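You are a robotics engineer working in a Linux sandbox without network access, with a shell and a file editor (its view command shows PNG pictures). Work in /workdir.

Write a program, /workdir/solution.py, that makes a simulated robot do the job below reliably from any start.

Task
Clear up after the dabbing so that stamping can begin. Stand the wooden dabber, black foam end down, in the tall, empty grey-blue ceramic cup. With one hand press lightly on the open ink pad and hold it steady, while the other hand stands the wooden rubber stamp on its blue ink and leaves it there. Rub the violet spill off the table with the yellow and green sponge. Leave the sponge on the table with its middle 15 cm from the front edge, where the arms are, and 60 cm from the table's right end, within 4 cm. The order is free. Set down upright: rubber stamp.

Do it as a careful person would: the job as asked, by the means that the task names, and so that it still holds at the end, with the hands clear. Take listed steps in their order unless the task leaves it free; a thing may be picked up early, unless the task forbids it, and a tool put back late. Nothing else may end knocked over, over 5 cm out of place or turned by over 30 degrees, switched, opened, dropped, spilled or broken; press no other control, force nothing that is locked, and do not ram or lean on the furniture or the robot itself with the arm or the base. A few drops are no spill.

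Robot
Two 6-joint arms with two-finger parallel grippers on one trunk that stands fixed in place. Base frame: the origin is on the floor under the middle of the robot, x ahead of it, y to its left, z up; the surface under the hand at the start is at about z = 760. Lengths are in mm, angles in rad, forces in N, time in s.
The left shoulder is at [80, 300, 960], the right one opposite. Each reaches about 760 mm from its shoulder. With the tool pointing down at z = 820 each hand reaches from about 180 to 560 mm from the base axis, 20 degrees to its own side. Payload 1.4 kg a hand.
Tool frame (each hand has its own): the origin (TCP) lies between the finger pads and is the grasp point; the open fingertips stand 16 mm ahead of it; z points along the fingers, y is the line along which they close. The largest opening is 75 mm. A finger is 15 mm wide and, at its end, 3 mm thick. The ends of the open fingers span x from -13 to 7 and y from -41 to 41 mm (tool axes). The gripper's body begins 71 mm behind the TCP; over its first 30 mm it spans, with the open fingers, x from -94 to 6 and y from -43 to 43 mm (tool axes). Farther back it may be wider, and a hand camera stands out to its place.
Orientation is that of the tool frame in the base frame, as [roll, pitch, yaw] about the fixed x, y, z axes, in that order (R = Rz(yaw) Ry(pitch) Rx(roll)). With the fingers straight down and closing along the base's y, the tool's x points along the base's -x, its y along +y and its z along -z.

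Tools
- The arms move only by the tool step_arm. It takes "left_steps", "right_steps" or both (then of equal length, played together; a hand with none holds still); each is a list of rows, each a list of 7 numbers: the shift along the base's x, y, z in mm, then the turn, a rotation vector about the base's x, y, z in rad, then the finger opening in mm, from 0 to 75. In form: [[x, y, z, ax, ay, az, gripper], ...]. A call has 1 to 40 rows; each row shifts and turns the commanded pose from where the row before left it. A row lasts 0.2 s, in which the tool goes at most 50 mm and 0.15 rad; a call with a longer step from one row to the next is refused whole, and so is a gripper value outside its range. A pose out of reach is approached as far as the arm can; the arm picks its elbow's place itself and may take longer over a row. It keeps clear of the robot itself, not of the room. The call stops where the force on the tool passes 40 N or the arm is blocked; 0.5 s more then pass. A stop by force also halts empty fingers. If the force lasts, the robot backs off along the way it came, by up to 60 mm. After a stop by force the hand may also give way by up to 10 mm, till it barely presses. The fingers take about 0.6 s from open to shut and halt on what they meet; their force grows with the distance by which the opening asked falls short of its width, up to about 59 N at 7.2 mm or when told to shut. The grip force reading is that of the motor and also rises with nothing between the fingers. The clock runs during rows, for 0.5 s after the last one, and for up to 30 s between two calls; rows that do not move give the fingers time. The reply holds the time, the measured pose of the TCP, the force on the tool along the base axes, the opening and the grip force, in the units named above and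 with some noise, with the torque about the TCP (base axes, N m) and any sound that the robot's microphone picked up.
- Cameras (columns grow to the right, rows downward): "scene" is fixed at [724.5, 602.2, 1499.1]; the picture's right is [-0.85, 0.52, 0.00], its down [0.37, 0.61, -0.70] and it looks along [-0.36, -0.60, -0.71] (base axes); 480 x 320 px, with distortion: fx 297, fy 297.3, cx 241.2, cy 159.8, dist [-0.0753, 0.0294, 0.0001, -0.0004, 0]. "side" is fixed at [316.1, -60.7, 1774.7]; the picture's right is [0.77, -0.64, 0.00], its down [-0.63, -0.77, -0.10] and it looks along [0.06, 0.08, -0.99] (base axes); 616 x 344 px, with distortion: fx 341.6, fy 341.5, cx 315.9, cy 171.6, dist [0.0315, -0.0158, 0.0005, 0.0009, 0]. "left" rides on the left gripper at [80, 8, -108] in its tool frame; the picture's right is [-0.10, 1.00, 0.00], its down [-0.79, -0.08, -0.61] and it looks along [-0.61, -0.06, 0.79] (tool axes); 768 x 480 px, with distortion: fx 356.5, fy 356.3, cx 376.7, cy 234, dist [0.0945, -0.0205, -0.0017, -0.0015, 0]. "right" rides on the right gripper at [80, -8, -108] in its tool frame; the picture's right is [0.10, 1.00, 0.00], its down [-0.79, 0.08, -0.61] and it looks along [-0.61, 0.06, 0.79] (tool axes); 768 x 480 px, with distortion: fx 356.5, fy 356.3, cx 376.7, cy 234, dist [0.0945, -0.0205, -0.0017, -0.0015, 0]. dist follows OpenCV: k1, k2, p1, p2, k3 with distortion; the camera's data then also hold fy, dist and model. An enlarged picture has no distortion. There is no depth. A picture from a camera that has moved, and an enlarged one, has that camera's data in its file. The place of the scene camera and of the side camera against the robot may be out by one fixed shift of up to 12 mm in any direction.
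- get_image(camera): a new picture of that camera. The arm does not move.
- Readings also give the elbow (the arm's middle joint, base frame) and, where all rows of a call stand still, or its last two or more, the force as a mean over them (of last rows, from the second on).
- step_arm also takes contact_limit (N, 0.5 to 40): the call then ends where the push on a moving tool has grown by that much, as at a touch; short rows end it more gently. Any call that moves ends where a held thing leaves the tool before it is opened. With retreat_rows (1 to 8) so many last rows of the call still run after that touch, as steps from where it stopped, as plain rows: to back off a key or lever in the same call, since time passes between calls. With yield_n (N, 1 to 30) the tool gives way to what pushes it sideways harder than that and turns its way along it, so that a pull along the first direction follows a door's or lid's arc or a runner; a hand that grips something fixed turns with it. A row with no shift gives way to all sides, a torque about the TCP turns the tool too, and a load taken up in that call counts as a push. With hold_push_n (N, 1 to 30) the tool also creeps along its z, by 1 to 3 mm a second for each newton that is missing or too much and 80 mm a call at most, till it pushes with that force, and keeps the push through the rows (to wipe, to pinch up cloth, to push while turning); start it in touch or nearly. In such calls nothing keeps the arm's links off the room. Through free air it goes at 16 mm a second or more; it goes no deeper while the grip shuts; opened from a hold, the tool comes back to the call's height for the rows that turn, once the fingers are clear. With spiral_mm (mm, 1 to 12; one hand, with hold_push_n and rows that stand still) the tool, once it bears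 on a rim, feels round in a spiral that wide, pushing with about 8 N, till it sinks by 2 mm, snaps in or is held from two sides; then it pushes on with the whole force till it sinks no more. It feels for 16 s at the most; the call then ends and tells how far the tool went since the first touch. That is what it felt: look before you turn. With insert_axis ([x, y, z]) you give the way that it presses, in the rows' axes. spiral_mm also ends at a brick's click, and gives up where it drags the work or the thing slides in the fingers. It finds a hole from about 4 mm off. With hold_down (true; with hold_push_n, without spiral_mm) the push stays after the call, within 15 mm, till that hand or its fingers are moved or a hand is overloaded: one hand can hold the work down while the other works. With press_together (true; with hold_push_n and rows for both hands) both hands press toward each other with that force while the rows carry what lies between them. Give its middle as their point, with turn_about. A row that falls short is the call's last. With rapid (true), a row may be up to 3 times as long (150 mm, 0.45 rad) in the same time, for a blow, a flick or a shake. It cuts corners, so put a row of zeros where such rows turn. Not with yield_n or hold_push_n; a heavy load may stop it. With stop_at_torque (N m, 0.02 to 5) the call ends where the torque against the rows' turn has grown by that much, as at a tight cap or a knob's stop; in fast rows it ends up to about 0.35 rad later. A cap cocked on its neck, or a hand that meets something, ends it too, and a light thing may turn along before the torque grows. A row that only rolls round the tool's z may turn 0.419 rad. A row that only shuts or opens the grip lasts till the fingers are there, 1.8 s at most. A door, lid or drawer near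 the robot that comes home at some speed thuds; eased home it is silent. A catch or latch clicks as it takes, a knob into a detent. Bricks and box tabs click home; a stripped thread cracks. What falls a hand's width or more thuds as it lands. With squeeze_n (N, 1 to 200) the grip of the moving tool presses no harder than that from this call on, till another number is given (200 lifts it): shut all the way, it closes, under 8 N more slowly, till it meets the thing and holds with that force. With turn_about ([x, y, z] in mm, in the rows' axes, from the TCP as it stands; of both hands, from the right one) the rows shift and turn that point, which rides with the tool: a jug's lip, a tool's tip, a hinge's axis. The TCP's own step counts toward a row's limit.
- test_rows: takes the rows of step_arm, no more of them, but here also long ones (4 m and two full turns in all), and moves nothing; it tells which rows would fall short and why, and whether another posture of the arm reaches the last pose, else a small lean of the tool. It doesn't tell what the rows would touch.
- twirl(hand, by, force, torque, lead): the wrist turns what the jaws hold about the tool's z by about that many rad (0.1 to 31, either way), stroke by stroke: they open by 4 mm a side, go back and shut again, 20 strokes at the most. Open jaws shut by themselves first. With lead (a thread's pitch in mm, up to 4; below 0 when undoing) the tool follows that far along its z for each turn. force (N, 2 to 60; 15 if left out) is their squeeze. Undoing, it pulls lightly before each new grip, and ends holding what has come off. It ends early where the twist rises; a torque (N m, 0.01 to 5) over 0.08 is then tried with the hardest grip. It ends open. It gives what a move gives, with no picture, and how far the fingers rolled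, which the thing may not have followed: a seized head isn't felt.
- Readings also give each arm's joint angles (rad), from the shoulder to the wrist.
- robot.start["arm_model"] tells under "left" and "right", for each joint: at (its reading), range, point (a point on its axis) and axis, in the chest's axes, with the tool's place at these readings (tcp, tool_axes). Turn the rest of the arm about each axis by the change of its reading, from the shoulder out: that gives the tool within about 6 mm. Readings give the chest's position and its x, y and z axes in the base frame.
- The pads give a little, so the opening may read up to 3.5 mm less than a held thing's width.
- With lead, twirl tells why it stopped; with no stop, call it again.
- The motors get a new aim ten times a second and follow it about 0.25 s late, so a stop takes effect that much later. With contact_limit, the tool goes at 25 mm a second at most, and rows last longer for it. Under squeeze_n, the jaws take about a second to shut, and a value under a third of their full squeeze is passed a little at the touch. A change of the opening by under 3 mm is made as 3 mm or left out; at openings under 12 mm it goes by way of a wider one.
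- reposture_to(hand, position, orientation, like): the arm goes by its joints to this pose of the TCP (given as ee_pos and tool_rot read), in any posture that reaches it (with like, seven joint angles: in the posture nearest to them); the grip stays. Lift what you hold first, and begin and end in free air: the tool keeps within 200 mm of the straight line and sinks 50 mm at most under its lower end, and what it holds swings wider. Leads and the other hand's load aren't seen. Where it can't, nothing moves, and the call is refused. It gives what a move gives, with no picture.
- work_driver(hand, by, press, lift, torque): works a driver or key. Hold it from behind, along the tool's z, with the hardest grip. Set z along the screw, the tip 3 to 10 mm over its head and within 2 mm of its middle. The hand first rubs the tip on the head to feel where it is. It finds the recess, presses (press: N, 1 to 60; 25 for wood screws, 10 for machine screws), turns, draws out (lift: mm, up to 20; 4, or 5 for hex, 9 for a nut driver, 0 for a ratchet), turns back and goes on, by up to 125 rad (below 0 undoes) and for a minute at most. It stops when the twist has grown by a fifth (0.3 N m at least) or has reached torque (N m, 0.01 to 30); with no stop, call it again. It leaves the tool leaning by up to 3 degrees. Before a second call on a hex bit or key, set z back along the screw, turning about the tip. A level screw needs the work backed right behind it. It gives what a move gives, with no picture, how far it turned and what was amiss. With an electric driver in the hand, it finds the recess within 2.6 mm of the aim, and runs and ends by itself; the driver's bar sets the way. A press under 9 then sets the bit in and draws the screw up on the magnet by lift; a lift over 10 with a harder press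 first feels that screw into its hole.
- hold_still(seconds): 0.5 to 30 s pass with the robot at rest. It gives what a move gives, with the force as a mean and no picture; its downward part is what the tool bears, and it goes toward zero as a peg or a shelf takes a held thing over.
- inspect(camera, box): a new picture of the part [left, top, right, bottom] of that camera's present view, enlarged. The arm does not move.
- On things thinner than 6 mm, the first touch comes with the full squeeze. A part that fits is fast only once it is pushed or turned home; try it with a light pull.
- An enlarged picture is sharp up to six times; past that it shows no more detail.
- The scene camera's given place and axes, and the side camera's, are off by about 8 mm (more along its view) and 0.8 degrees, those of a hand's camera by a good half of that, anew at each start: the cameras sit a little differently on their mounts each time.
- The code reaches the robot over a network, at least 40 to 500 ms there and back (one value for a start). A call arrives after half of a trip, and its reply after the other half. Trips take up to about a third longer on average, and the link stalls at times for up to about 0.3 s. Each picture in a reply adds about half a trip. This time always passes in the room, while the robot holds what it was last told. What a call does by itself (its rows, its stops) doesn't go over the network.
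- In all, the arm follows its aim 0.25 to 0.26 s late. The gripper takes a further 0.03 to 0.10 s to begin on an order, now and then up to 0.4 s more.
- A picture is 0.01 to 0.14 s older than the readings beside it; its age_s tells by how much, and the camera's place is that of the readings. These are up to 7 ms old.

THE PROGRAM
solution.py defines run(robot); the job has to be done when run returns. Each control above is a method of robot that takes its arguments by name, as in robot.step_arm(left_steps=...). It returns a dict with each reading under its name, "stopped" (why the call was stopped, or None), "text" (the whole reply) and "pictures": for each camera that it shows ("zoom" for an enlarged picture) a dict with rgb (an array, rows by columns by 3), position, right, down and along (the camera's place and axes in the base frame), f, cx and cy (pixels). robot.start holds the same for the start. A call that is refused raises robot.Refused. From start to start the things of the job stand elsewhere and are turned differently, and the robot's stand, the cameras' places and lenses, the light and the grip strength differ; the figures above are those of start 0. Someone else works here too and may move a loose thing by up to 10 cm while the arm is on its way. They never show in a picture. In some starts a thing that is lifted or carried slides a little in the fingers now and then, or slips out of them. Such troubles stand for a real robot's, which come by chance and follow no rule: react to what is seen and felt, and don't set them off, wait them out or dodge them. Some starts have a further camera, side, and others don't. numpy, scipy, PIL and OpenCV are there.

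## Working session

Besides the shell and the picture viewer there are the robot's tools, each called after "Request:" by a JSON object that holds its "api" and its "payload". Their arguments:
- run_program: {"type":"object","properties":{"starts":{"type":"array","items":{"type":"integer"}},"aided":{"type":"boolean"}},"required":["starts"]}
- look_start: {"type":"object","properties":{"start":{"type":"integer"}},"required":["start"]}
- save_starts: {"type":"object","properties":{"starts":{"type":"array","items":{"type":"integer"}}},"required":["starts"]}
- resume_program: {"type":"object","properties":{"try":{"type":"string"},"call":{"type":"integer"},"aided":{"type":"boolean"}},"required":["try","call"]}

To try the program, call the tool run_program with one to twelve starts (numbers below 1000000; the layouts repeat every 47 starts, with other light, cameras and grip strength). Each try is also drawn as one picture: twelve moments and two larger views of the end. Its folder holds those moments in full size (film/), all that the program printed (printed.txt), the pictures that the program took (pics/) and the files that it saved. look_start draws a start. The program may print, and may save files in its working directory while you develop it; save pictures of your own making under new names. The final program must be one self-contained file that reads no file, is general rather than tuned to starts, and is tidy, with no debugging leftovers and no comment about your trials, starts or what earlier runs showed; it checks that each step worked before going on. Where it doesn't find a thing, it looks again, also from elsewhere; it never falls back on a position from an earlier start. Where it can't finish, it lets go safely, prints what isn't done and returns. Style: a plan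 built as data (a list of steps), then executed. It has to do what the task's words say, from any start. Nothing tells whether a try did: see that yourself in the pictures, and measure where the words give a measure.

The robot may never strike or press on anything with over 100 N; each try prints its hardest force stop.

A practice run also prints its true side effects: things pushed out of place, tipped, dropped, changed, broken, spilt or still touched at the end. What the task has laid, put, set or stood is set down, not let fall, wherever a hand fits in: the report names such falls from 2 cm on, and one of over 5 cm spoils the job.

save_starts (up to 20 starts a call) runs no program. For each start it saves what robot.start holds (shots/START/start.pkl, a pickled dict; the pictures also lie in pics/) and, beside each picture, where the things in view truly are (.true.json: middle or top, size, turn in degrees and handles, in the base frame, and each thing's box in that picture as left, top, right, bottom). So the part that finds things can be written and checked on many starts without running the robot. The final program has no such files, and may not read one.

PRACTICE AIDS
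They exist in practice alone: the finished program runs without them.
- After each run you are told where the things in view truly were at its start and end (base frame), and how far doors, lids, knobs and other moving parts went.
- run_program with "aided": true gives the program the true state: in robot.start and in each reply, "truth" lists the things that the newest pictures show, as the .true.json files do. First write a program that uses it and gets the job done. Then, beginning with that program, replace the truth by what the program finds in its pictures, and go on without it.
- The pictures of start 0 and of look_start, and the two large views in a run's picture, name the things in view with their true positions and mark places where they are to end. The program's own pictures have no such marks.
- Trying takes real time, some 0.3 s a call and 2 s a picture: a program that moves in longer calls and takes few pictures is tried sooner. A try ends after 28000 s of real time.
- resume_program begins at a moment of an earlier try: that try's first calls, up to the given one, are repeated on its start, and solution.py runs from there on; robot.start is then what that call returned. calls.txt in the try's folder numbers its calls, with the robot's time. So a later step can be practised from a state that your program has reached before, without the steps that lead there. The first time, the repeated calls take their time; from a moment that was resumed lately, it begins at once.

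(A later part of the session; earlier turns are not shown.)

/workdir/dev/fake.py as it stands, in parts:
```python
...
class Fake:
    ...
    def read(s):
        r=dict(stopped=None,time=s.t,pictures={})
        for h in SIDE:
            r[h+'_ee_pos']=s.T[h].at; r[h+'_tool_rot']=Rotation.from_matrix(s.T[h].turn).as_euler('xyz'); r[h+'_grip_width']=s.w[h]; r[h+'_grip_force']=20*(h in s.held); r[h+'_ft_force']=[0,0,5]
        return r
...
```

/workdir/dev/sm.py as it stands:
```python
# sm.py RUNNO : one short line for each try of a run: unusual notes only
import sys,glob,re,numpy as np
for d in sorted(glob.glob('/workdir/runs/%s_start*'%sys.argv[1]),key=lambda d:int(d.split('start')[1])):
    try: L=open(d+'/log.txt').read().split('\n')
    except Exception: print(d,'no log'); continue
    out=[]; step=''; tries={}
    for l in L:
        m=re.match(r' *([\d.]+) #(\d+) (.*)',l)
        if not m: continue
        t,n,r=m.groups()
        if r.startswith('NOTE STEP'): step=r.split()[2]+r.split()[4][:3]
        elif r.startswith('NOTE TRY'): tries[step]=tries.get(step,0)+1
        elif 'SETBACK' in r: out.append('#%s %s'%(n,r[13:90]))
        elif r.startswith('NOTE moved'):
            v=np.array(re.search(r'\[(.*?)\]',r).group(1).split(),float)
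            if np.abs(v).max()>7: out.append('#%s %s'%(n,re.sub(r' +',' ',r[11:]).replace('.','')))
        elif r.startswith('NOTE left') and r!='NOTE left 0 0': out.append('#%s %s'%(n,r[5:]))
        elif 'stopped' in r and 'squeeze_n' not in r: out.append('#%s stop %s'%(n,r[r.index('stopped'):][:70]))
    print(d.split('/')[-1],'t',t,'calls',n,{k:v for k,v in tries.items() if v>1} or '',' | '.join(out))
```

View /workdir/dev/v.png

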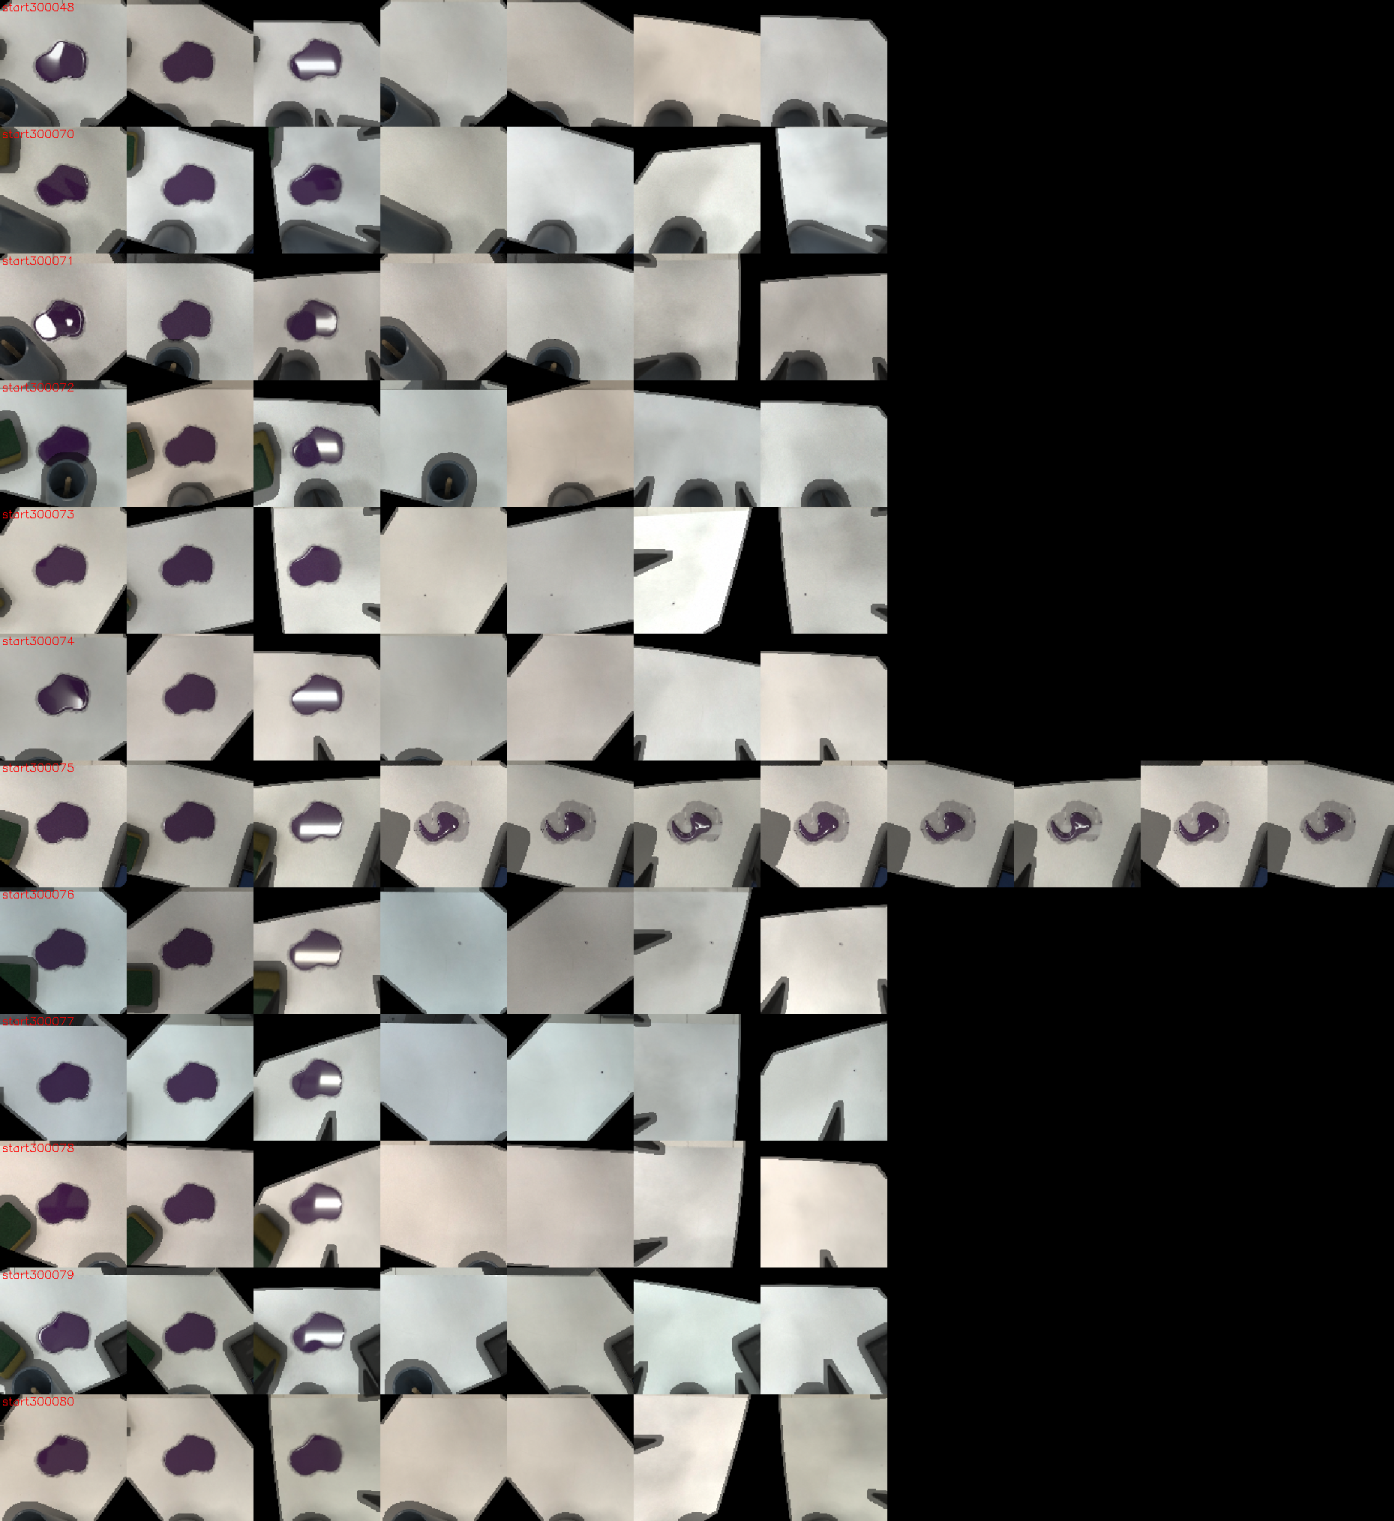

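Request:
{"api": "run_program", "payload": {"starts": [300081,300082,300083,300084,300085,300086,300087,300088,300089,300090,300091,300092], "aided": true}}

```text
start 300081: the program ran to its end; ended at 341 s after 181 calls; force stops 0; side effects: none; picture: runs/048_start300081/film.png
truly, at the start (base frame, mm): varnish dabber middle [374.0, 134.0, 810.0], turned 71.0 degrees; brush pot middle [596.0, -149.0, 807.0], turned 76.0 degrees; rubber stamp middle [397.0, 232.0, 799.0], turned 71.0 degrees; ink pad middle [607.0, 12.0, 768.0], turned -60.0 degrees; ink pad top [576.0, -6.0, 774.0], turned -60.0 degrees; sponge middle [541.0, -314.0, 776.0]; craft table top [738.0, -100.0, 760.0], turned -90.0 degrees; yellow wide brush middle [710.0, 359.0, 765.0], turned 3.0 degrees; old silver disc middle [690.0, 480.0, 761.0], turned -78.0 degrees; paint palette middle [744.0, -297.0, 765.0], turned -89.0 degrees; turntable plate middle [750.0, 230.0, 801.0], turned to -0.0 degrees (shut 0.0, open 360.0); painting turntable middle [750.0, 230.0, 776.0], turned -90.0 degrees; paint rag middle [687.0, -516.0, 761.0], its own corners [[606.0, -449.0, 761.0], [625.0, -596.0, 763.0], [767.0, -581.0, 767.0], [754.0, -436.0, 762.0]], 100% lying open; yellow wide brush bristles middle [803.0, 364.0, 766.0], turned to 0.3 degrees (shut 0.0, open 65.0); sanding block middle [700.0, 610.0, 775.0], turned -5.0 degrees
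truly, at the end (base frame, mm): varnish dabber middle [600.0, -150.0, 816.0], turned 72.0 degrees; brush pot middle [596.0, -149.0, 807.0], turned 76.0 degrees; rubber stamp middle [578.0, -6.0, 813.0], turned -60.0 degrees; ink pad middle [605.0, 12.0, 768.0], turned -59.0 degrees; ink pad top [574.0, -6.0, 774.0], turned -59.0 degrees; sponge middle [493.0, -308.0, 776.0]; craft table top [738.0, -100.0, 760.0], turned -90.0 degrees
truly, parts that move: turntable plate turns from 0 (shut) to 360 (open) degrees: -0 at the start, -0 to -0 on the way, -0 at the end; yellow wide brush bristles turns from 0 (shut) to 65 (open) degrees: 0.3 at the start, 0.3 to 0.3 on the way, 0.3 at the end; brown flat brush bristles turns from 0 (shut) to 65 (open) degrees: 0.2 at the start, 0.2 to 0.2 on the way, 0.2 at the end; blue round brush bristles turns from 0 (shut) to 65 (open) degrees: 0.3 at the start, 0.3 to 0.3 on the way, 0.3 at the end

start 300082: the program ran to its end; ended at 303 s after 198 calls; force stops 0; side effects: none; picture: runs/048_start300082/film.png
truly, at the start (base frame, mm): varnish dabber middle [388.0, 228.0, 810.0], turned -78.0 degrees; brush pot middle [666.0, -57.0, 807.0], turned -34.0 degrees; rubber stamp middle [561.0, 270.0, 799.0], turned -161.0 degrees; ink pad middle [585.0, 98.0, 768.0], turned 13.0 degrees; ink pad top [593.0, 63.0, 774.0], turned 13.0 degrees; sponge middle [382.0, -232.0, 776.0]; craft table top [738.0, -50.0, 760.0], turned -90.0 degrees; paint rag middle [687.0, -466.0, 761.0], its own corners [[606.0, -399.0, 761.0], [625.0, -546.0, 763.0], [767.0, -531.0, 767.0], [754.0, -386.0, 762.0]], 100% lying open; yellow wide brush middle [710.0, 409.0, 765.0], turned 3.0 degrees; turntable plate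 middle [750.0, 280.0, 801.0], turned to -0.0 degrees (shut 0.0, open 360.0); paint palette middle [744.0, -247.0, 765.0], turned -89.0 degrees; painting turntable middle [750.0, 280.0, 776.0], turned -90.0 degrees; old silver disc middle [690.0, 530.0, 761.0], turned -78.0 degrees; yellow wide brush bristles middle [803.0, 414.0, 766.0], turned to 0.3 degrees (shut 0.0, open 65.0); rinse jar middle [820.0, -415.0, 805.0], turned -90.0 degrees
truly, at the end (base frame, mm): varnish dabber middle [676.0, -52.0, 816.0], turned -123.0 degrees; brush pot middle [666.0, -57.0, 807.0], turned -34.0 degrees; rubber stamp middle [595.0, 65.0, 813.0], turned -166.0 degrees; ink pad middle [586.0, 98.0, 768.0], turned 13.0 degrees; ink pad top [594.0, 63.0, 774.0], turned 13.0 degrees; sponge middle [492.0, -254.0, 776.0]; craft table top [738.0, -50.0, 760.0], turned -90.0 degrees
truly, parts that move: turntable plate turns from 0 (shut) to 360 (open) degrees: -0 at the start, -0 to -0 on the way, -0 at the end; yellow wide brush bristles turns from 0 (shut) to 65 (open) degrees: 0.3 at the start, 0.3 to 0.3 on the way, 0.3 at the end; brown flat brush bristles turns from 0 (shut) to 65 (open) degrees: 0.2 at the start, 0.2 to 0.2 on the way, 0.2 at the end

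start 300083: the program ran to its end; ended at 315 s after 214 calls; force stops 0; side effects: none; picture: runs/048_start300083/film.png
truly, at the start (base frame, mm): varnish dabber middle [542.0, 240.0, 810.0], turned 114.0 degrees; brush pot middle [438.0, -58.0, 807.0], turned -137.0 degrees; rubber stamp middle [677.0, 195.0, 799.0], turned -95.0 degrees; ink pad middle [560.0, 30.0, 768.0], turned 152.0 degrees; ink pad top [577.0, 62.0, 774.0], turned 152.0 degrees; sponge middle [303.0, -161.0, 776.0]; craft table top [557.0, -204.0, 760.0], turned -135.0 degrees; paint palette middle [422.0, -347.0, 765.0], turned -134.0 degrees; half-painted disc middle [585.0, -258.0, 761.0], turned -33.0 degrees; brown flat brush middle [600.0, -305.0, 765.0], turned 76.0 degrees; rinse jar middle [357.0, -520.0, 805.0], turned -135.0 degrees; paint rag middle [227.0, -461.0, 761.0], its own corners [[217.0, -357.0, 761.0], [127.0, -475.0, 763.0], [237.0, -565.0, 767.0], [331.0, -453.0, 762.0]], 100% lying open; brown flat brush bristles middle [621.0, -222.0, 766.0], turned to 0.2 degrees (shut 0.0, open 65.0); blue round brush bristles middle [569.0, -504.0, 764.0], turned to 0.3 degrees (shut 0.0, open 65.0); blue round brush middle [627.0, -441.0, 764.0], turned -132.0 degrees; blue paint pot lid middle [672.0, -517.0, 827.0], turned -145.0 degrees
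truly, at the end (base frame, mm): varnish dabber middle [442.0, -60.0, 816.0], turned 77.0 degrees; brush pot middle [438.0, -58.0, 807.0], turned -137.0 degrees; rubber stamp middle [580.0, 57.0, 813.0], turned -27.0 degrees; ink pad middle [560.0, 30.0, 768.0], turned 152.0 degrees; ink pad top [577.0, 62.0, 774.0], turned 152.0 degrees; sponge middle [264.0, -100.0, 776.0]; craft table top [557.0, -204.0, 760.0], turned -135.0 degrees; paint rag middle [227.0, -461.0, 761.0], its own corners [[217.0, -357.0, 761.0], [127.0, -475.0, 763.0], [237.0, -565.0, 767.0], [331.0, -453.0, 762.0]], 100% lying open; paint palette middle [422.0, -347.0, 765.0], turned -134.0 degrees; rinse jar middle [357.0, -520.0, 805.0], turned -135.0 degrees; half-painted disc middle [585.0, -258.0, 761.0], turned -33.0 degrees; brown flat brush middle [600.0, -305.0, 765.0], turned 76.0 degrees; blue round brush bristles middle [569.0, -504.0, 764.0], turned to 0.3 degrees (shut 0.0, open 65.0); water jug middle [42.0, -651.0, 832.0], turned -75.0 degrees; brown flat brush bristles middle [621.0, -222.0, 766.0], turned to 0.2 degrees (shut 0.0, open 65.0); blue round brush middle [627.0, -441.0, 764.0], turned -132.0 degrees
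truly, parts that move: brown flat brush bristles turns from 0 (shut) to 65 (open) degrees: 0.2 at the start, 0.2 to 0.2 on the way, 0.2 at the end; blue round brush bristles turns from 0 (shut) to 65 (open) degrees: 0.3 at the start, 0.3 to 0.3 on the way, 0.3 at the end; turntable plate turns from 0 (shut) to 360 (open) degrees: -0 at the start, -0 to -0 on the way, -0 at the end; top chest drawer slides from 0 (shut) to 375 (open) mm: 0 at the start, 0 to 0 on the way, 0 at the end; yellow wide brush bristles turns from 0 (shut) to 65 (open) degrees: 0.3 at the start, 0.3 to 0.3 on the way, 0.3 at the end
measure the table's right front corner: the right hand cannot get a view
measure the table's right front corner: the right hand cannot get a view
rub the spill off: the sponge's place is not known
leave the sponge at its place: the sponge's place is not known
leave the sponge at its place: the sponge's place is not known
leave the sponge at its place: the sponge's place is not known
leave the sponge at its place: the sponge's place is not known
not done: measure the table's right front corner
not done: leave the sponge at its place

start 300084: the program ran to its end; ended at 301 s after 183 calls; force stops 0; side effects: none; picture: runs/048_start300084/film.png
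truly, at the start (base frame, mm): varnish dabber middle [451.0, 69.0, 810.0], turned -158.0 degrees; brush pot middle [649.0, -87.0, 807.0], turned -164.0 degrees; rubber stamp middle [399.0, 241.0, 799.0], turned 56.0 degrees; ink pad middle [586.0, 197.0, 768.0], turned -176.0 degrees; ink pad top [583.0, 233.0, 774.0], turned -176.0 degrees; sponge middle [413.0, -229.0, 776.0]; craft table top [738.0, -50.0, 760.0], turned -90.0 degrees; paint rag middle [687.0, -466.0, 761.0], its own corners [[606.0, -399.0, 761.0], [625.0, -546.0, 763.0], [767.0, -531.0, 767.0], [754.0, -386.0, 762.0]], 100% lying open; turntable plate middle [750.0, 280.0, 801.0], turned to -0.0 degrees (shut 0.0, open 360.0); paint palette middle [744.0, -247.0, 765.0], turned -89.0 degrees; painting turntable middle [750.0, 280.0, 776.0], turned -90.0 degrees; old silver disc middle [690.0, 530.0, 761.0], turned -78.0 degrees; rinse jar middle [820.0, -415.0, 805.0], turned -90.0 degrees
truly, at the end (base frame, mm): varnish dabber middle [660.0, -81.0, 816.0], turned -154.0 degrees; brush pot middle [649.0, -87.0, 807.0], turned -165.0 degrees; rubber stamp middle [582.0, 232.0, 813.0], turned 4.0 degrees; ink pad middle [588.0, 199.0, 768.0], turned -176.0 degrees; ink pad top [585.0, 235.0, 774.0], turned -176.0 degrees; sponge middle [492.0, -250.0, 776.0]; craft table top [738.0, -50.0, 760.0], turned -90.0 degrees
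truly, parts that move: turntable plate turns from 0 (shut) to 360 (open) degrees: -0 at the start, -0 to -0 on the way, -0 at the end; brown flat brush bristles turns from 0 (shut) to 65 (open) degrees: 0.2 at the start, 0.2 to 0.2 on the way, 0.2 at the end; blue round brush bristles turns from 0 (shut) to 65 (open) degrees: 0.3 at the start, 0.3 to 0.3 on the way, 0.3 at the end; yellow wide brush bristles turns from 0 (shut) to 65 (open) degrees: 0.3 at the start, 0.3 to 0.3 on the way, 0.3 at the end

start 300085: the program ran to its end; ended at 302 s after 190 calls; force stops 0; side effects: none; picture: runs/048_start300085/film.png
truly, at the start (base frame, mm): varnish dabber middle [353.0, 29.0, 810.0], turned -133.0 degrees; brush pot middle [651.0, -46.0, 807.0], turned -47.0 degrees; rubber stamp middle [613.0, 247.0, 799.0], turned 21.0 degrees; ink pad middle [483.0, 116.0, 768.0], turned -117.0 degrees; ink pad top [451.0, 133.0, 774.0], turned -117.0 degrees; sponge middle [422.0, -188.0, 776.0]; craft table top [738.0, -50.0, 760.0], turned -90.0 degrees; yellow wide brush middle [710.0, 409.0, 765.0], turned 3.0 degrees; paint rag middle [687.0, -466.0, 761.0], its own corners [[606.0, -399.0, 761.0], [625.0, -546.0, 763.0], [767.0, -531.0, 767.0], [754.0, -386.0, 762.0]], 100% lying open; turntable plate middle [750.0, 280.0, 801.0], turned to -0.0 degrees (shut 0.0, open 360.0); paint palette middle [744.0, -247.0, 765.0], turned -89.0 degrees; painting turntable middle [750.0, 280.0, 776.0], turned -90.0 degrees; old silver disc middle [690.0, 530.0, 761.0], turned -78.0 degrees; yellow wide brush bristles middle [803.0, 414.0, 766.0], turned to 0.3 degrees (shut 0.0, open 65.0); rinse jar middle [820.0, -415.0, 805.0], turned -90.0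 degrees
truly, at the end (base frame, mm): varnish dabber middle [657.0, -42.0, 816.0], turned -133.0 degrees; brush pot middle [651.0, -45.0, 807.0], turned -46.0 degrees; rubber stamp middle [453.0, 131.0, 813.0], turned 62.0 degrees; ink pad middle [484.0, 115.0, 768.0], turned -118.0 degrees; ink pad top [452.0, 132.0, 774.0], turned -118.0 degrees; sponge middle [495.0, -253.0, 776.0]; craft table top [738.0, -50.0, 760.0], turned -90.0 degrees
truly, parts that move: turntable plate turns from 0 (shut) to 360 (open) degrees: -0 at the start, -0 to -0 on the way, -0 at the end; yellow wide brush bristles turns from 0 (shut) to 65 (open) degrees: 0.3 at the start, 0.3 to 0.3 on the way, 0.3 at the end; brown flat brush bristles turns from 0 (shut) to 65 (open) degrees: 0.2 at the start, 0.2 to 0.2 on the way, 0.2 at the end; red liner brush bristles turns from 0 (shut) to 65 (open) degrees: 0.8 at the start, 0.8 to 0.8 on the way, 0.8 at the end; blue round brush bristles turns from 0 (shut) to 65 (open) degrees: 0.3 at the start, 0.3 to 0.3 on the way, 0.3 at the end

start 300086: the program ran to its end; ended at 299 s after 191 calls; force stops 0; side effects: none; picture: runs/048_start300086/film.png
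truly, at the start (base frame, mm): varnish dabber middle [449.0, 155.0, 810.0], turned 111.0 degrees; brush pot middle [693.0, -24.0, 807.0], turned 112.0 degrees; rubber stamp middle [605.0, 285.0, 799.0], turned -16.0 degrees; ink pad middle [584.0, 139.0, 768.0], turned 84.0 degrees; ink pad top [620.0, 135.0, 774.0], turned 84.0 degrees; sponge middle [524.0, -328.0, 776.0]; craft table top [788.0, -100.0, 760.0], turned -90.0 degrees; yellow wide brush middle [760.0, 359.0, 765.0], turned 3.0 degrees; paint palette middle [794.0, -297.0, 765.0], turned -89.0 degrees; paint rag middle [737.0, -516.0, 761.0], its own corners [[656.0, -449.0, 761.0], [675.0, -596.0, 763.0], [817.0, -581.0, 767.0], [804.0, -436.0, 762.0]], 100% lying open; turntable plate middle [800.0, 230.0, 801.0], turned to -0.0 degrees (shut 0.0, open 360.0); painting turntable middle [800.0, 230.0, 776.0], turned -90.0 degrees
truly, at the end (base frame, mm): varnish dabber middle [709.0, -15.0, 816.0], turned 71.0 degrees; brush pot middle [697.0, -21.0, 807.0], turned 112.0 degrees; rubber stamp middle [619.0, 139.0, 813.0], turned -95.0 degrees; ink pad middle [587.0, 141.0, 768.0], turned 84.0 degrees; ink pad top [623.0, 137.0, 774.0], turned 84.0 degrees; sponge middle [543.0, -304.0, 776.0]; craft table top [788.0, -100.0, 760.0], turned -90.0 degrees
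truly, parts that move: turntable plate turns from 0 (shut) to 360 (open) degrees: -0 at the start, -0 to -0 on the way, -0 at the end; brown flat brush bristles turns from 0 (shut) to 65 (open) degrees: 0.2 at the start, 0.2 to 0.2 on the way, 0.2 at the end; yellow wide brush bristles turns from 0 (shut) to 65 (open) degrees: 0.3 at the start, 0.3 to 0.3 on the way, 0.3 at the end

start 300087: the program ran to its end; ended at 412 s after 224 calls; force stops 0; side effects: none; picture: runs/048_start300087/film.png
truly, at the start (base frame, mm): varnish dabber middle [366.0, 106.0, 810.0], turned -31.0 degrees; brush pot middle [715.0, -3.0, 807.0], turned 98.0 degrees; rubber stamp middle [431.0, 244.0, 799.0], turned 153.0 degrees; ink pad middle [508.0, 123.0, 768.0], turned 1.0 degrees; ink pad top [508.0, 87.0, 774.0], turned 1.0 degrees; sponge middle [401.0, -297.0, 776.0]; craft table top [738.0, -100.0, 760.0], turned -90.0 degrees; yellow wide brush middle [710.0, 359.0, 765.0], turned 3.0 degrees; old silver disc middle [690.0, 480.0, 761.0], turned -78.0 degrees; paint palette middle [744.0, -297.0, 765.0], turned -89.0 degrees; turntable plate middle [750.0, 230.0, 801.0], turned to -0.0 degrees (shut 0.0, open 360.0); painting turntable middle [750.0, 230.0, 776.0], turned -90.0 degrees; paint rag middle [687.0, -516.0, 761.0], its own corners [[606.0, -449.0, 761.0], [625.0, -596.0, 763.0], [767.0, -581.0, 767.0], [754.0, -436.0, 762.0]], 100% lying open; sanding block middle [700.0, 610.0, 775.0], turned -5.0 degrees
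truly, at the end (base frame, mm): varnish dabber middle [725.0, -8.0, 816.0], turned -55.0 degrees; brush pot middle [715.0, -4.0, 807.0], turned 98.0 degrees; rubber stamp middle [604.0, 44.0, 813.0], turned 4.0 degrees; ink pad middle [600.0, 80.0, 768.0], turned 3.0 degrees; ink pad top [602.0, 44.0, 774.0], turned 3.0 degrees; sponge middle [495.0, -309.0, 776.0]; craft table top [738.0, -100.0, 760.0], turned -90.0 degrees
truly, parts that move: turntable plate turns from 0 (shut) to 360 (open) degrees: -0 at the start, -0 to -0 on the way, -0 at the end; brown flat brush bristles turns from 0 (shut) to 65 (open) degrees: 0.2 at the start, 0.2 to 0.2 on the way, 0.2 at the end; yellow wide brush bristles turns from 0 (shut) to 65 (open) degrees: 0.3 at the start, 0.3 to 0.3 on the way, 0.3 at the end; blue round brush bristles turns from 0 (shut) to 65 (open) degrees: 0.3 at the start, 0.3 to 0.3 on the way, 0.3 at the end; red liner brush bristles turns from 0 (shut) to 65 (open) degrees: 0.8 at the start, 0.8 to 0.8 on the way, 0.8 at the end
stand the stamp on the held pad: the pad cannot be held while the stamp is stood on it

start 300088: the program ran to its end; ended at 294 s after 189 calls; force stops 0; side effects: none; picture: runs/048_start300088/film.png
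truly, at the start (base frame, mm): varnish dabber middle [463.0, 189.0, 810.0], turned -66.0 degrees; brush pot middle [591.0, -82.0, 807.0], turned -40.0 degrees; rubber stamp middle [490.0, 360.0, 799.0], turned 72.0 degrees; ink pad middle [629.0, 84.0, 768.0], turned 0.0 degrees; ink pad top [629.0, 48.0, 774.0], turned 0.0 degrees; sponge middle [390.0, -275.0, 776.0]; craft table top [688.0, -50.0, 760.0], turned -90.0 degrees; yellow wide brush middle [660.0, 409.0, 765.0], turned 3.0 degrees; turntable plate middle [700.0, 280.0, 801.0], turned to -0.0 degrees (shut 0.0, open 360.0); paint rag middle [637.0, -466.0, 761.0], its own corners [[556.0, -399.0, 761.0], [575.0, -546.0, 763.0], [717.0, -531.0, 767.0], [704.0, -386.0, 762.0]], 100% lying open; paint palette middle [694.0, -247.0, 765.0], turned -89.0 degrees; painting turntable middle [700.0, 280.0, 776.0], turned -90.0 degrees; old silver disc middle [640.0, 530.0, 761.0], turned -78.0 degrees; yellow wide brush bristles middle [753.0, 414.0, 766.0], turned to 0.3 degrees (shut 0.0, open 65.0); rinse jar middle [770.0, -415.0, 805.0], turned -90.0 degrees; half-painted disc middle [746.0, -69.0, 761.0], turned 12.0 degrees
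truly, at the end (base frame, mm): varnish dabber middle [595.0, -80.0, 816.0], turned -67.0 degrees; brush pot middle [590.0, -82.0, 807.0], turned -40.0 degrees; rubber stamp middle [631.0, 46.0, 813.0], turned 1.0 degrees; ink pad middle [629.0, 84.0, 768.0], turned 0.0 degrees; ink pad top [628.0, 48.0, 774.0], turned 0.0 degrees; sponge middle [442.0, -253.0, 776.0]; craft table top [688.0, -50.0, 760.0], turned -90.0 degrees; paint rag middle [637.0, -466.0, 761.0], its own corners [[556.0, -399.0, 761.0], [575.0, -546.0, 763.0], [717.0, -531.0, 767.0], [704.0, -386.0, 762.0]], 100% lying open
truly, parts that move: turntable plate turns from 0 (shut) to 360 (open) degrees: -0 at the start, -0 to -0 on the way, -0 at the end; yellow wide brush bristles turns from 0 (shut) to 65 (open) degrees: 0.3 at the start, 0.3 to 0.3 on the way, 0.3 at the end; brown flat brush bristles turns from 0 (shut) to 65 (open) degrees: 0.2 at the start, 0.2 to 0.2 on the way, 0.2 at the end; red liner brush bristles turns from 0 (shut) to 65 (open) degrees: 0.8 at the start, 0.8 to 0.8 on the way, 0.8 at the end; blue round brush bristles turns from 0 (shut) to 65 (open) degrees: 0.3 at the start, 0.3 to 0.3 on the way, 0.3 at the end

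start 300089: the program ran to its end; ended at 274 s after 187 calls; force stops 0; side effects: none; picture: runs/048_start300089/film.png
truly, at the start (base frame, mm): varnish dabber middle [318.0, 72.0, 810.0], turned 177.0 degrees; brush pot middle [626.0, -39.0, 807.0], turned -120.0 degrees; rubber stamp middle [515.0, 328.0, 799.0], turned -72.0 degrees; ink pad middle [532.0, 116.0, 768.0], turned -47.0 degrees; ink pad top [506.0, 91.0, 774.0], turned -47.0 degrees; sponge middle [380.0, -230.0, 776.0]; craft table top [688.0, -50.0, 760.0], turned -90.0 degrees; yellow wide brush middle [660.0, 409.0, 765.0], turned 3.0 degrees; paint rag middle [637.0, -466.0, 761.0], its own corners [[556.0, -399.0, 761.0], [575.0, -546.0, 763.0], [717.0, -531.0, 767.0], [704.0, -386.0, 762.0]], 100% lying open; turntable plate middle [700.0, 280.0, 801.0], turned to -0.0 degrees (shut 0.0, open 360.0); paint palette middle [694.0, -247.0, 765.0], turned -89.0 degrees; painting turntable middle [700.0, 280.0, 776.0], turned -90.0 degrees; old silver disc middle [640.0, 530.0, 761.0], turned -78.0 degrees; yellow wide brush bristles middle [753.0, 414.0, 766.0], turned to 0.3 degrees (shut 0.0, open 65.0); rinse jar middle [770.0, -415.0, 805.0], turned -90.0 degrees; half-painted disc middle [746.0, -69.0, 761.0], turned 12.0 degrees
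truly, at the end (base frame, mm): varnish dabber middle [635.0, -28.0, 816.0], turned 157.0 degrees; brush pot middle [627.0, -37.0, 807.0], turned -118.0 degrees; rubber stamp middle [512.0, 89.0, 813.0], turned 132.0 degrees; ink pad middle [532.0, 115.0, 768.0], turned -47.0 degrees; ink pad top [506.0, 91.0, 774.0], turned -47.0 degrees; sponge middle [444.0, -258.0, 776.0]; craft table top [688.0, -50.0, 760.0], turned -90.0 degrees; paint rag middle [637.0, -466.0, 761.0], its own corners [[556.0, -399.0, 761.0], [575.0, -546.0, 763.0], [717.0, -531.0, 767.0], [704.0, -386.0, 762.0]], 100% lying open
truly, parts that move: turntable plate turns from 0 (shut) to 360 (open) degrees: -0 at the start, -0 to -0 on the way, -0 at the end; yellow wide brush bristles turns from 0 (shut) to 65 (open) degrees: 0.3 at the start, 0.3 to 0.3 on the way, 0.3 at the end; brown flat brush bristles turns from 0 (shut) to 65 (open) degrees: 0.2 at the start, 0.2 to 0.2 on the way, 0.2 at the end; blue round brush bristles turns from 0 (shut) to 65 (open) degrees: 0.3 at the start, 0.3 to 0.3 on the way, 0.3 at the end

start 300090: the program ran to its end; ended at 327 s after 201 calls; force stops 0; side effects: none; picture: runs/048_start300090/film.png
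truly, at the start (base frame, mm): varnish dabber middle [373.0, 186.0, 810.0], turned 28.0 degrees; brush pot middle [555.0, -37.0, 807.0], turned 90.0 degrees; rubber stamp middle [513.0, 244.0, 799.0], turned 94.0 degrees; ink pad middle [680.0, 125.0, 768.0], turned 179.0 degrees; ink pad top [681.0, 161.0, 774.0], turned 179.0 degrees; sponge middle [550.0, -194.0, 776.0]; craft table top [738.0, -50.0, 760.0], turned -90.0 degrees; yellow wide brush middle [710.0, 409.0, 765.0], turned 3.0 degrees; paint rag middle [687.0, -466.0, 761.0], its own corners [[606.0, -399.0, 761.0], [625.0, -546.0, 763.0], [767.0, -531.0, 767.0], [754.0, -386.0, 762.0]], 100% lying open; turntable plate middle [750.0, 280.0, 801.0], turned to -0.0 degrees (shut 0.0, open 360.0); painting turntable middle [750.0, 280.0, 776.0], turned -90.0 degrees; paint palette middle [744.0, -247.0, 765.0], turned -89.0 degrees; old silver disc middle [690.0, 530.0, 761.0], turned -78.0 degrees; yellow wide brush bristles middle [803.0, 414.0, 766.0], turned to 0.3 degrees (shut 0.0, open 65.0)
truly, at the end (base frame, mm): varnish dabber middle [565.0, -34.0, 816.0], turned -20.0 degrees; brush pot middle [557.0, -35.0, 807.0], turned 88.0 degrees; rubber stamp middle [691.0, 163.0, 813.0], turned 0.0 degrees; ink pad middle [682.0, 126.0, 768.0], turned 179.0 degrees; ink pad top [683.0, 162.0, 774.0], turned 179.0 degrees; sponge middle [495.0, -253.0, 776.0]; craft table top [738.0, -50.0, 760.0], turned -90.0 degrees
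truly, parts that move: turntable plate turns from 0 (shut) to 360 (open) degrees: -0 at the start, -0 to -0 on the way, -0 at the end; yellow wide brush bristles turns from 0 (shut) to 65 (open) degrees: 0.3 at the start, 0.3 to 0.3 on the way, 0.3 at the end; brown flat brush bristles turns from 0 (shut) to 65 (open) degrees: 0.2 at the start, 0.2 to 0.2 on the way, 0.2 at the end; red liner brush bristles turns from 0 (shut) to 65 (open) degrees: 0.8 at the start, 0.8 to 0.8 on the way, 0.8 at the end; blue round brush bristles turns from 0 (shut) to 65 (open) degrees: 0.3 at the start, 0.3 to 0.3 on the way, 0.3 at the end

start 300091: the program ran to its end; ended at 429 s after 275 calls; force stops 0; side effects: none; picture: runs/048_start300091/film.png
truly, at the start (base frame, mm): varnish dabber middle [405.0, 166.0, 810.0], turned 12.0 degrees; brush pot middle [603.0, -32.0, 807.0], turned 103.0 degrees; rubber stamp middle [384.0, 237.0, 799.0], turned -69.0 degrees; ink pad middle [615.0, 114.0, 768.0], turned -15.0 degrees; ink pad top [606.0, 79.0, 774.0], turned -15.0 degrees; sponge middle [558.0, -230.0, 776.0]; craft table top [738.0, -50.0, 760.0], turned -90.0 degrees; yellow wide brush middle [710.0, 409.0, 765.0], turned 3.0 degrees; paint rag middle [687.0, -466.0, 761.0], its own corners [[606.0, -399.0, 761.0], [625.0, -546.0, 763.0], [767.0, -531.0, 767.0], [754.0, -386.0, 762.0]], 100% lying open; turntable plate middle [750.0, 280.0, 801.0], turned to -0.0 degrees (shut 0.0, open 360.0); paint palette middle [744.0, -247.0, 765.0], turned -89.0 degrees; painting turntable middle [750.0, 280.0, 776.0], turned -90.0 degrees; old silver disc middle [690.0, 530.0, 761.0], turned -78.0 degrees; yellow wide brush bristles middle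 [803.0, 414.0, 766.0], turned to 0.3 degrees (shut 0.0, open 65.0); rinse jar middle [820.0, -415.0, 805.0], turned -90.0 degrees
truly, at the end (base frame, mm): varnish dabber middle [609.0, -31.0, 816.0], turned -15.0 degrees; brush pot middle [602.0, -33.0, 807.0], turned 103.0 degrees; rubber stamp middle [608.0, 83.0, 813.0], turned 166.0 degrees; ink pad middle [616.0, 114.0, 768.0], turned -15.0 degrees; ink pad top [607.0, 79.0, 774.0], turned -15.0 degrees; sponge middle [487.0, -256.0, 776.0]; craft table top [738.0, -50.0, 760.0], turned -90.0 degrees
truly, parts that move: turntable plate turns from 0 (shut) to 360 (open) degrees: -0 at the start, -0 to -0 on the way, -0 at the end; yellow wide brush bristles turns from 0 (shut) to 65 (open) degrees: 0.3 at the start, 0.3 to 0.3 on the way, 0.3 at the end; brown flat brush bristles turns from 0 (shut) to 65 (open) degrees: 0.2 at the start, 0.2 to 0.2 on the way, 0.2 at the end

start 300092: the program ran to its end; ended at 317 s after 199 calls; force stops 0; side effects: none; picture: runs/048_start300092/film.png
truly, at the start (base frame, mm): varnish dabber middle [462.0, 74.0, 810.0], turned -141.0 degrees; brush pot middle [706.0, -66.0, 807.0], turned 17.0 degrees; rubber stamp middle [595.0, 263.0, 799.0], turned -103.0 degrees; ink pad middle [684.0, 139.0, 768.0], turned 104.0 degrees; ink pad top [719.0, 147.0, 774.0], turned 104.0 degrees; sponge middle [507.0, -287.0, 776.0]; craft table top [788.0, -50.0, 760.0], turned -90.0 degrees; paint rag middle [737.0, -466.0, 761.0], its own corners [[656.0, -399.0, 761.0], [675.0, -546.0, 763.0], [817.0, -531.0, 767.0], [804.0, -386.0, 762.0]], 100% lying open; yellow wide brush middle [760.0, 409.0, 765.0], turned 3.0 degrees; turntable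 plate middle [800.0, 280.0, 801.0], turned to -0.0 degrees (shut 0.0, open 360.0); paint palette middle [794.0, -247.0, 765.0], turned -89.0 degrees; painting turntable middle [800.0, 280.0, 776.0], turned -90.0 degrees; old silver disc middle [740.0, 530.0, 761.0], turned -78.0 degrees
truly, at the end (base frame, mm): varnish dabber middle [713.0, -65.0, 816.0], turned -172.0 degrees; brush pot middle [706.0, -66.0, 807.0], turned 17.0 degrees; rubber stamp middle [718.0, 142.0, 813.0], turned -80.0 degrees; ink pad middle [684.0, 139.0, 768.0], turned 103.0 degrees; ink pad top [719.0, 148.0, 774.0], turned 103.0 degrees; sponge middle [544.0, -247.0, 776.0]; craft table top [788.0, -50.0, 760.0], turned -90.0 degrees
truly, parts that move: turntable plate turns from 0 (shut) to 360 (open) degrees: -0 at the start, -0 to -0 on the way, -0 at the end; brown flat brush bristles turns from 0 (shut) to 65 (open) degrees: 0.2 at the start, 0.2 to 0.2 on the way, 0.2 at the end; yellow wide brush bristles turns from 0 (shut) to 65 (open) degrees: 0.3 at the start, 0.3 to 0.3 on the way, 0.3 at the end; red liner brush bristles turns from 0 (shut) to 65 (open) degrees: 0.8 at the start, 0.8 to 0.8 on the way, 0.8 at the end
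```

```bash
cd /workdir/dev; python3 sm.py 048 | cut -c1-220; grep -nE "NOTE (end|front|corner|SETBACK|STEP)" ../runs/048_start300083/log.txt | head -24 | cut -c1-160; ls -d ../runs/*start35 ../runs/*start129 ../runs/*start82 2>/dev/null; grep -h "caught" ../runs/048*/log.txt | cut -c1-120
```

```text
048_start300081 t 340.5 calls 181  
048_start300082 t 303.0 calls 198  
048_start300083 t 313.0 calls 214 {'measuretab': 2, 'leavespo': 4} #53 Setback('the right hand cannot get a view') | #65 Setback('the right hand cannot get a view') | #133 Setback("the sponge's place is not known") | #15
048_start300084 t 301.4 calls 183  
048_start300085 t 302.0 calls 190  
048_start300086 t 299.3 calls 191  #145 left 0 1
048_start300087 t 411.3 calls 224 {'standsta': 2} #136 left 0 2 | #156 ink pad [ 61 -24 0] to [569 99 768] tilt 0 | #157 ink pad [ 29 -11 0] to [598 88 768] tilt 0 | #160 Setback('the pad cannot be held while the stamp i
048_start300088 t 294.0 calls 189  
048_start300089 t 274.4 calls 187  #141 left 2 10
048_start300090 t 326.6 calls 201  #146 left 0 2
048_start300091 t 429.1 calls 275 {'rubspi': 2} #144 left 0 28
048_start300092 t 316.4 calls 199  
1:   0.0 #0 NOTE STEP find the things
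20:   6.6 #15 NOTE STEP stand the dabber in the cup
66:  49.4 #44 NOTE STEP measure the table's right front corner
69:  53.0 #47 NOTE front 777.0012474060059 [347.9 152.  760. ] -44.800000000000004
70:  53.0 #47 NOTE end scene 82.22340717315674 [-220.2 -535.1  760. ]
71:  53.0 #47 NOTE end side 0.0 [-337.8 -637.8  760. ]
74:  61.3 #49 NOTE end right 56.82583065032959 [-437.3 -745.4  760. ]
77:  65.2 #51 NOTE end right 20.24001030921936 [-324.8 -602.8  760. ]
80:  69.8 #53 NOTE end right 0.0 [-546.7 -848.2  760. ]
81:  69.8 #53 NOTE SETBACK Setback('the right hand cannot get a view')
93:  79.1 #59 NOTE front 765.587480545044 [347.9 152.  760. ] -44.800000000000004
94:  79.1 #59 NOTE end scene 80.70910263061523 [-227.8 -538.3  760. ]
95:  79.1 #59 NOTE end side 0.0 [-337.8 -637.8  760. ]
98:  88.5 #61 NOTE end right 52.65218925476074 [-436.6 -748.5  760. ]
101:  92.6 #63 NOTE end right 20.703971242904665 [-309.8 -604.9  760. ]
104:  98.6 #65 NOTE end right 0.0 [-547.8 -849.4  760. ]
105:  98.6 #65 NOTE SETBACK Setback('the right hand cannot get a view')
116: 107.4 #69 NOTE STEP rub the spill off
186: 199.7 #133 NOTE SETBACK Setback("the sponge's place is not known")
222: 235.3 #159 NOTE STEP stand the stamp on the held pad
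298: 308.9 #205 NOTE STEP leave the sponge at its place
300: 308.9 #205 NOTE SETBACK Setback("the sponge's place is not known")
311: 313.0 #208 NOTE SETBACK Setback("the sponge's place is not known")
321: 313.0 #210 NOTE SETBACK Setback("the sponge's place is not known")
../runs/014_start35
../runs/017_start35
../runs/036_start129
 222.3 #128 NOTE caught False 1.0 [-1.7 -0.5  1.3] [-6.9  0.2 72.2] true z 776.0
 193.9 #132 NOTE caught False 1.0 [ 3.5 -1.1 -0.3] [ 0.5 -1.5 86.7] true z 776.0
 217.9 #148 NOTE caught False 1.0 [-2.2 -0.7  2.9] [-5.3 -5.1 83.7] true z 776.0
 205.7 #131 NOTE caught False 0.9955273270606995 [0.8 0.4 1.9] [ 0.5  0.4 84.7] true z 776.0
 198.1 #133 NOTE caught False 0.9999083280563354 [ 4.  -0.6  0.2] [-3.1 -0.8 84.7] true z 776.0
 194.6 #134 NOTE caught False 0.9996168613433838 [ 2.3 -0.3  0.4] [ 0.  -0.5 77.7] true z 776.0
 215.6 #125 NOTE caught False 0.9994755387306213 [ 5.  -0.6  0.1] [ 1.5  0.2 82.3] true z 776.0
 189.7 #132 NOTE caught False 0.9950348734855652 [ 2.9 -0.5  1. ] [-1.1 -1.1 84.4] true z 776.0
 177.8 #130 NOTE caught False 0.9992406368255615 [-0.3 -0.6  1.8] [-1.1 -0.8 86.7] true z 776.0
 204.9 #135 NOTE caught False 1.0 [ 4.7  0.7 -1.4] [ 1.7  0.5 81.2] true z 776.0
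 196.1 #133 NOTE caught False 1.0 [ 3.5 -0.3  0.6] [-3.4 -0.2 84.5] true z 776.0
 312.0 #212 NOTE caught False 0.9843341112136841 [3.3 0.5 0.9] [-1.6  0.  79.6] true z 776.0
 198.2 #131 NOTE caught False 0.9670350551605225 [ 4.1 -0.1  0.5] [ 1.4  1.3 82.8] true z 776.0
```

```bash
cd /workdir/dev; grep -n "^def find_edge(" -A42 p3b_table.py | cut -d- -f2-
```

```text
19:def find_edge(views, frame, across, along, turns):
    """Finds where the light table top gives way to the darker floor.

    Tries lines near the frame's y axis, with the table toward its x. Gives the length of edge seen
    and a frame on the best line.
    """
    best = (0.0, frame)
    step = across[1] - across[0]
    for turn in turns:
        tried = frame.swung(UP * turn, frame.at)
        points, length = patch(tried, across, along), 0.0
        for view in views:
            light, seen = overhead(view, view.light, points)
            inner, outer = np.minimum(light[4:-2], light[6:]), np.maximum(light[2:-4], light[:-6])
            clear = ramp(inner, 0.72, 0.88) * ramp(light[4:-2] - light[2:-4], 0.02, 0.09)
            clear *= ramp(inner - outer, 0.0, 0.07) * (0.4 + 0.6 * ramp(outer, 0.4, 0.6))
            length = length + (clear * (seen[6:] & seen[:-6])).sum(1) * (along[1] - along[0])
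        length = np.convolve(length, [0.3, 0.4, 0.3], "same")
        if length.max() > best[0]:
            best = (length.max(), tried * Pose([across[3] + step * np.argmax(length), 0, 0]))
    return best


def find_stains(view, area):
    """Which points of a 2 mm grid on the table are violet, which darker than the rest, and which are seen."""
    violet, seen = overhead(view, view.colour("violet"), area)
    light = np.where(seen, overhead(view, view.light, area)[0], 0).astype(np.float32)
    around = cv2.morphologyEx(cv2.blur(light, (3, 3)), cv2.MORPH_CLOSE, np.ones((21, 21), np.uint8))
    sharp = cv2.morphologyEx(light, cv2.MORPH_GRADIENT, np.ones((5, 5), np.uint8)) > 0.08 * around
    seen = cv2.erode(seen.astype(np.uint8), np.ones((5, 5), np.uint8)) > 0
    return (violet > 0.45) & seen, (light < 0.9 * around) & sharp & seen, seen


def find_spill(view, area):
    """The points of a grid on the table that lie in its largest violet blot."""
    violet, seen = overhead(view, view.colour("violet"), area)
    marked = ((violet > 0.45) & seen).astype(np.uint8)
    count, labels = cv2.connectedComponents(cv2.dilate(marked, np.ones((5, 5), np.uint8)))
    blots = [area[(labels == k) & (marked > 0)] for k in range(1, count)]
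    return max(blots, key=len, default=np.zeros((0, 3)))
```

```bash
cd /workdir/dev; grep -E "NOTE (end|corner)" ../runs/036_start129/log.txt ../runs/017_start35/log.txt | cut -c9-150; sed -n 66,82p ../runs/048_start300083/log.txt | cut -c1-150; R=../runs/048_start300083; ls $R/pics | grep -v json | sed -n 28,42p | tr '\n' ' '; python3 - <<'EOF'
import cv2,glob,numpy as np,json
R='/workdir/runs/048_start300083/'
import re
ks=[int(m) for l in open(R+'log.txt').read().split('\n')[66:82] for m in re.findall(r'look (\d+) ',l)]
ims=[cv2.resize(cv2.imread(R+'look%02d.jpg'%k),(640,400)) for k in ks[:3]]
ims.append(cv2.resize(cv2.imread(R+'pics/000_scene.png'),(640,400)))
while len(ims)<4: ims.append(ims[0]*0)
cv2.imwrite('v.png',np.vstack([np.hstack(ims[:2]),np.hstack(ims[2:4])]))
EOF
```

```text
036_start129/log.txt:  64.8 #45 NOTE end scene 83.30055084228516 [-242.8 -537.6  760. ]
036_start129/log.txt:  64.8 #45 NOTE end side 0.0 [-338.1 -637.7  760. ]
036_start129/log.txt:  71.7 #47 NOTE end right 95.49460945129394 [-229.  -530.8  760. ]
036_start129/log.txt:  74.9 #49 NOTE end right 134.9213773727417 [-234.6 -533.1  760. ]
036_start129/log.txt:  78.0 #51 NOTE end right 73.2376859664917 [-231.  -529.1  760. ]
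036_start129/log.txt:  78.0 #51 NOTE end right 135.00162563323977 [-234.6 -533.1  760. ]
036_start129/log.txt:  78.0 #51 NOTE end right 73.30274848937988 [-231.  -529.1  760. ]
036_start129/log.txt:  78.0 #51 NOTE end scene 85.39582557678222 [-242.7 -541.9  760. ]
036_start129/log.txt:  78.0 #51 NOTE end side 0.0 [-230.9 -528.9  760. ]
036_start129/log.txt:  78.0 #51 NOTE corner (array([-282. , -481.1,  760. ]), array([ 246.1, -159.2,  760. ])) 6.6915816889893085
017_start35/log.txt: 141.5 #96 NOTE end right 71.46225757598877 -134.7760138742866 [-399.1 -710.5  760. ]
017_start35/log.txt: 144.7 #98 NOTE end right 72.61664199829102 -14.546679290149427 [-415.8 -714.4  760. ]
017_start35/log.txt: 148.1 #100 NOTE end right 31.917119197547436 144.35646220588671 [-307.8 -597.7  760. ]
017_start35/log.txt: 151.0 #102 NOTE end right 6.9244896411895756 131.20186882094072 [-420.8 -715.4  760. ]
017_start35/log.txt: 151.0 #102 NOTE end scene 11.986369729042053 439.93401691393456 [-339.9 -572.1  760. ]
017_start35/log.txt: 151.0 #102 NOTE end side 0.0 0.0 [-617.3 -916.6  760. ]
017_start35/log.txt: 162.7 #109 NOTE end scene 161.1276798248291 100.20659027109264 [-241.6 -535.7  760. ]
017_start35/log.txt: 162.7 #109 NOTE end side 45.724770927429205 106.20567644203095 [-237.4 -531.4  760. ]
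017_start35/log.txt: 162.7 #109 NOTE corner [-290.  -487.6  760. ] goal [ 239.2 -167.6  760. ]
  49.4 #44 NOTE STEP measure the table's right front corner
  49.4 #44 NOTE TRY
  53.0 #45   l 14 [-73.9 359.8  12.1] -> [264.7 328.  975.3] F [ 3.4 -0.1  2.2] w 29.7 0.1   
  53.0 #47 NOTE front 777.0012474060059 [347.9 152.  760. ] -44.800000000000004
  53.0 #47 NOTE end scene 82.22340717315674 [-220.2 -535.1  760. ]
  53.0 #47 NOTE end side 0.0 [-337.8 -637.8  760. ]
  61.3 #48   r 37 [-499.4 -345.8  -54.6] -> [-235.1 -674.3  925.9] F [ 5.7 10.7 -3. ] w 75.0 0.1   
  61.3 #49 look 9 right None 0.00 cam [ 0.1 -0.2  0.2] [-0.6 -0.5  0.4 -1.1  1.3  0.4] 
  61.3 #49 NOTE end right 56.82583065032959 [-437.3 -745.4  760. ]
  65.2 #50   r 15 [-36.7  -0.8 -98.9] -> [-273.3 -672.3  826.1] F [3.4 7.4 2.4] w 75.0 0.1   
  65.2 #51 look 10 right None 0.00 cam [ 0.  -0.1  0.1] [-0.6 -0.5  0.4 -1.1  1.3  0.4] 
  65.2 #51 NOTE end right 20.24001030921936 [-324.8 -602.8  760. ]
  69.8 #52   r 18 [ -84.3 -145.    19.5] -> [-360.  -817.8  848. ] F [11.1 13.7  0.4] w 75.0 0.0   
  69.8 #53 look 11 right None 0.00 cam [ 0. -0.  0.] [-0.6 -0.5  0.4 -1.1  1.3  0.4] 
  69.8 #53 NOTE end right 0.0 [-546.7 -848.2  760. ]
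  69.8 #53 NOTE SETBACK Setback('the right hand cannot get a view')
  71.4 #54   r 4 [-0. -0. 50.] -> [-358.7 -819.1  895.2] F [ 8.9 12.6 -1.5] w 75.0 0.0   
066_scene.png 067_side.png 068_scene.png 069_side.png 072_right.png 074_right.png 077_right.png 081_scene.png 082_side.png 083_scene.png 084_zoom.png 085_side.png 086_zoom.png 088_left.png 092_right.png 
```

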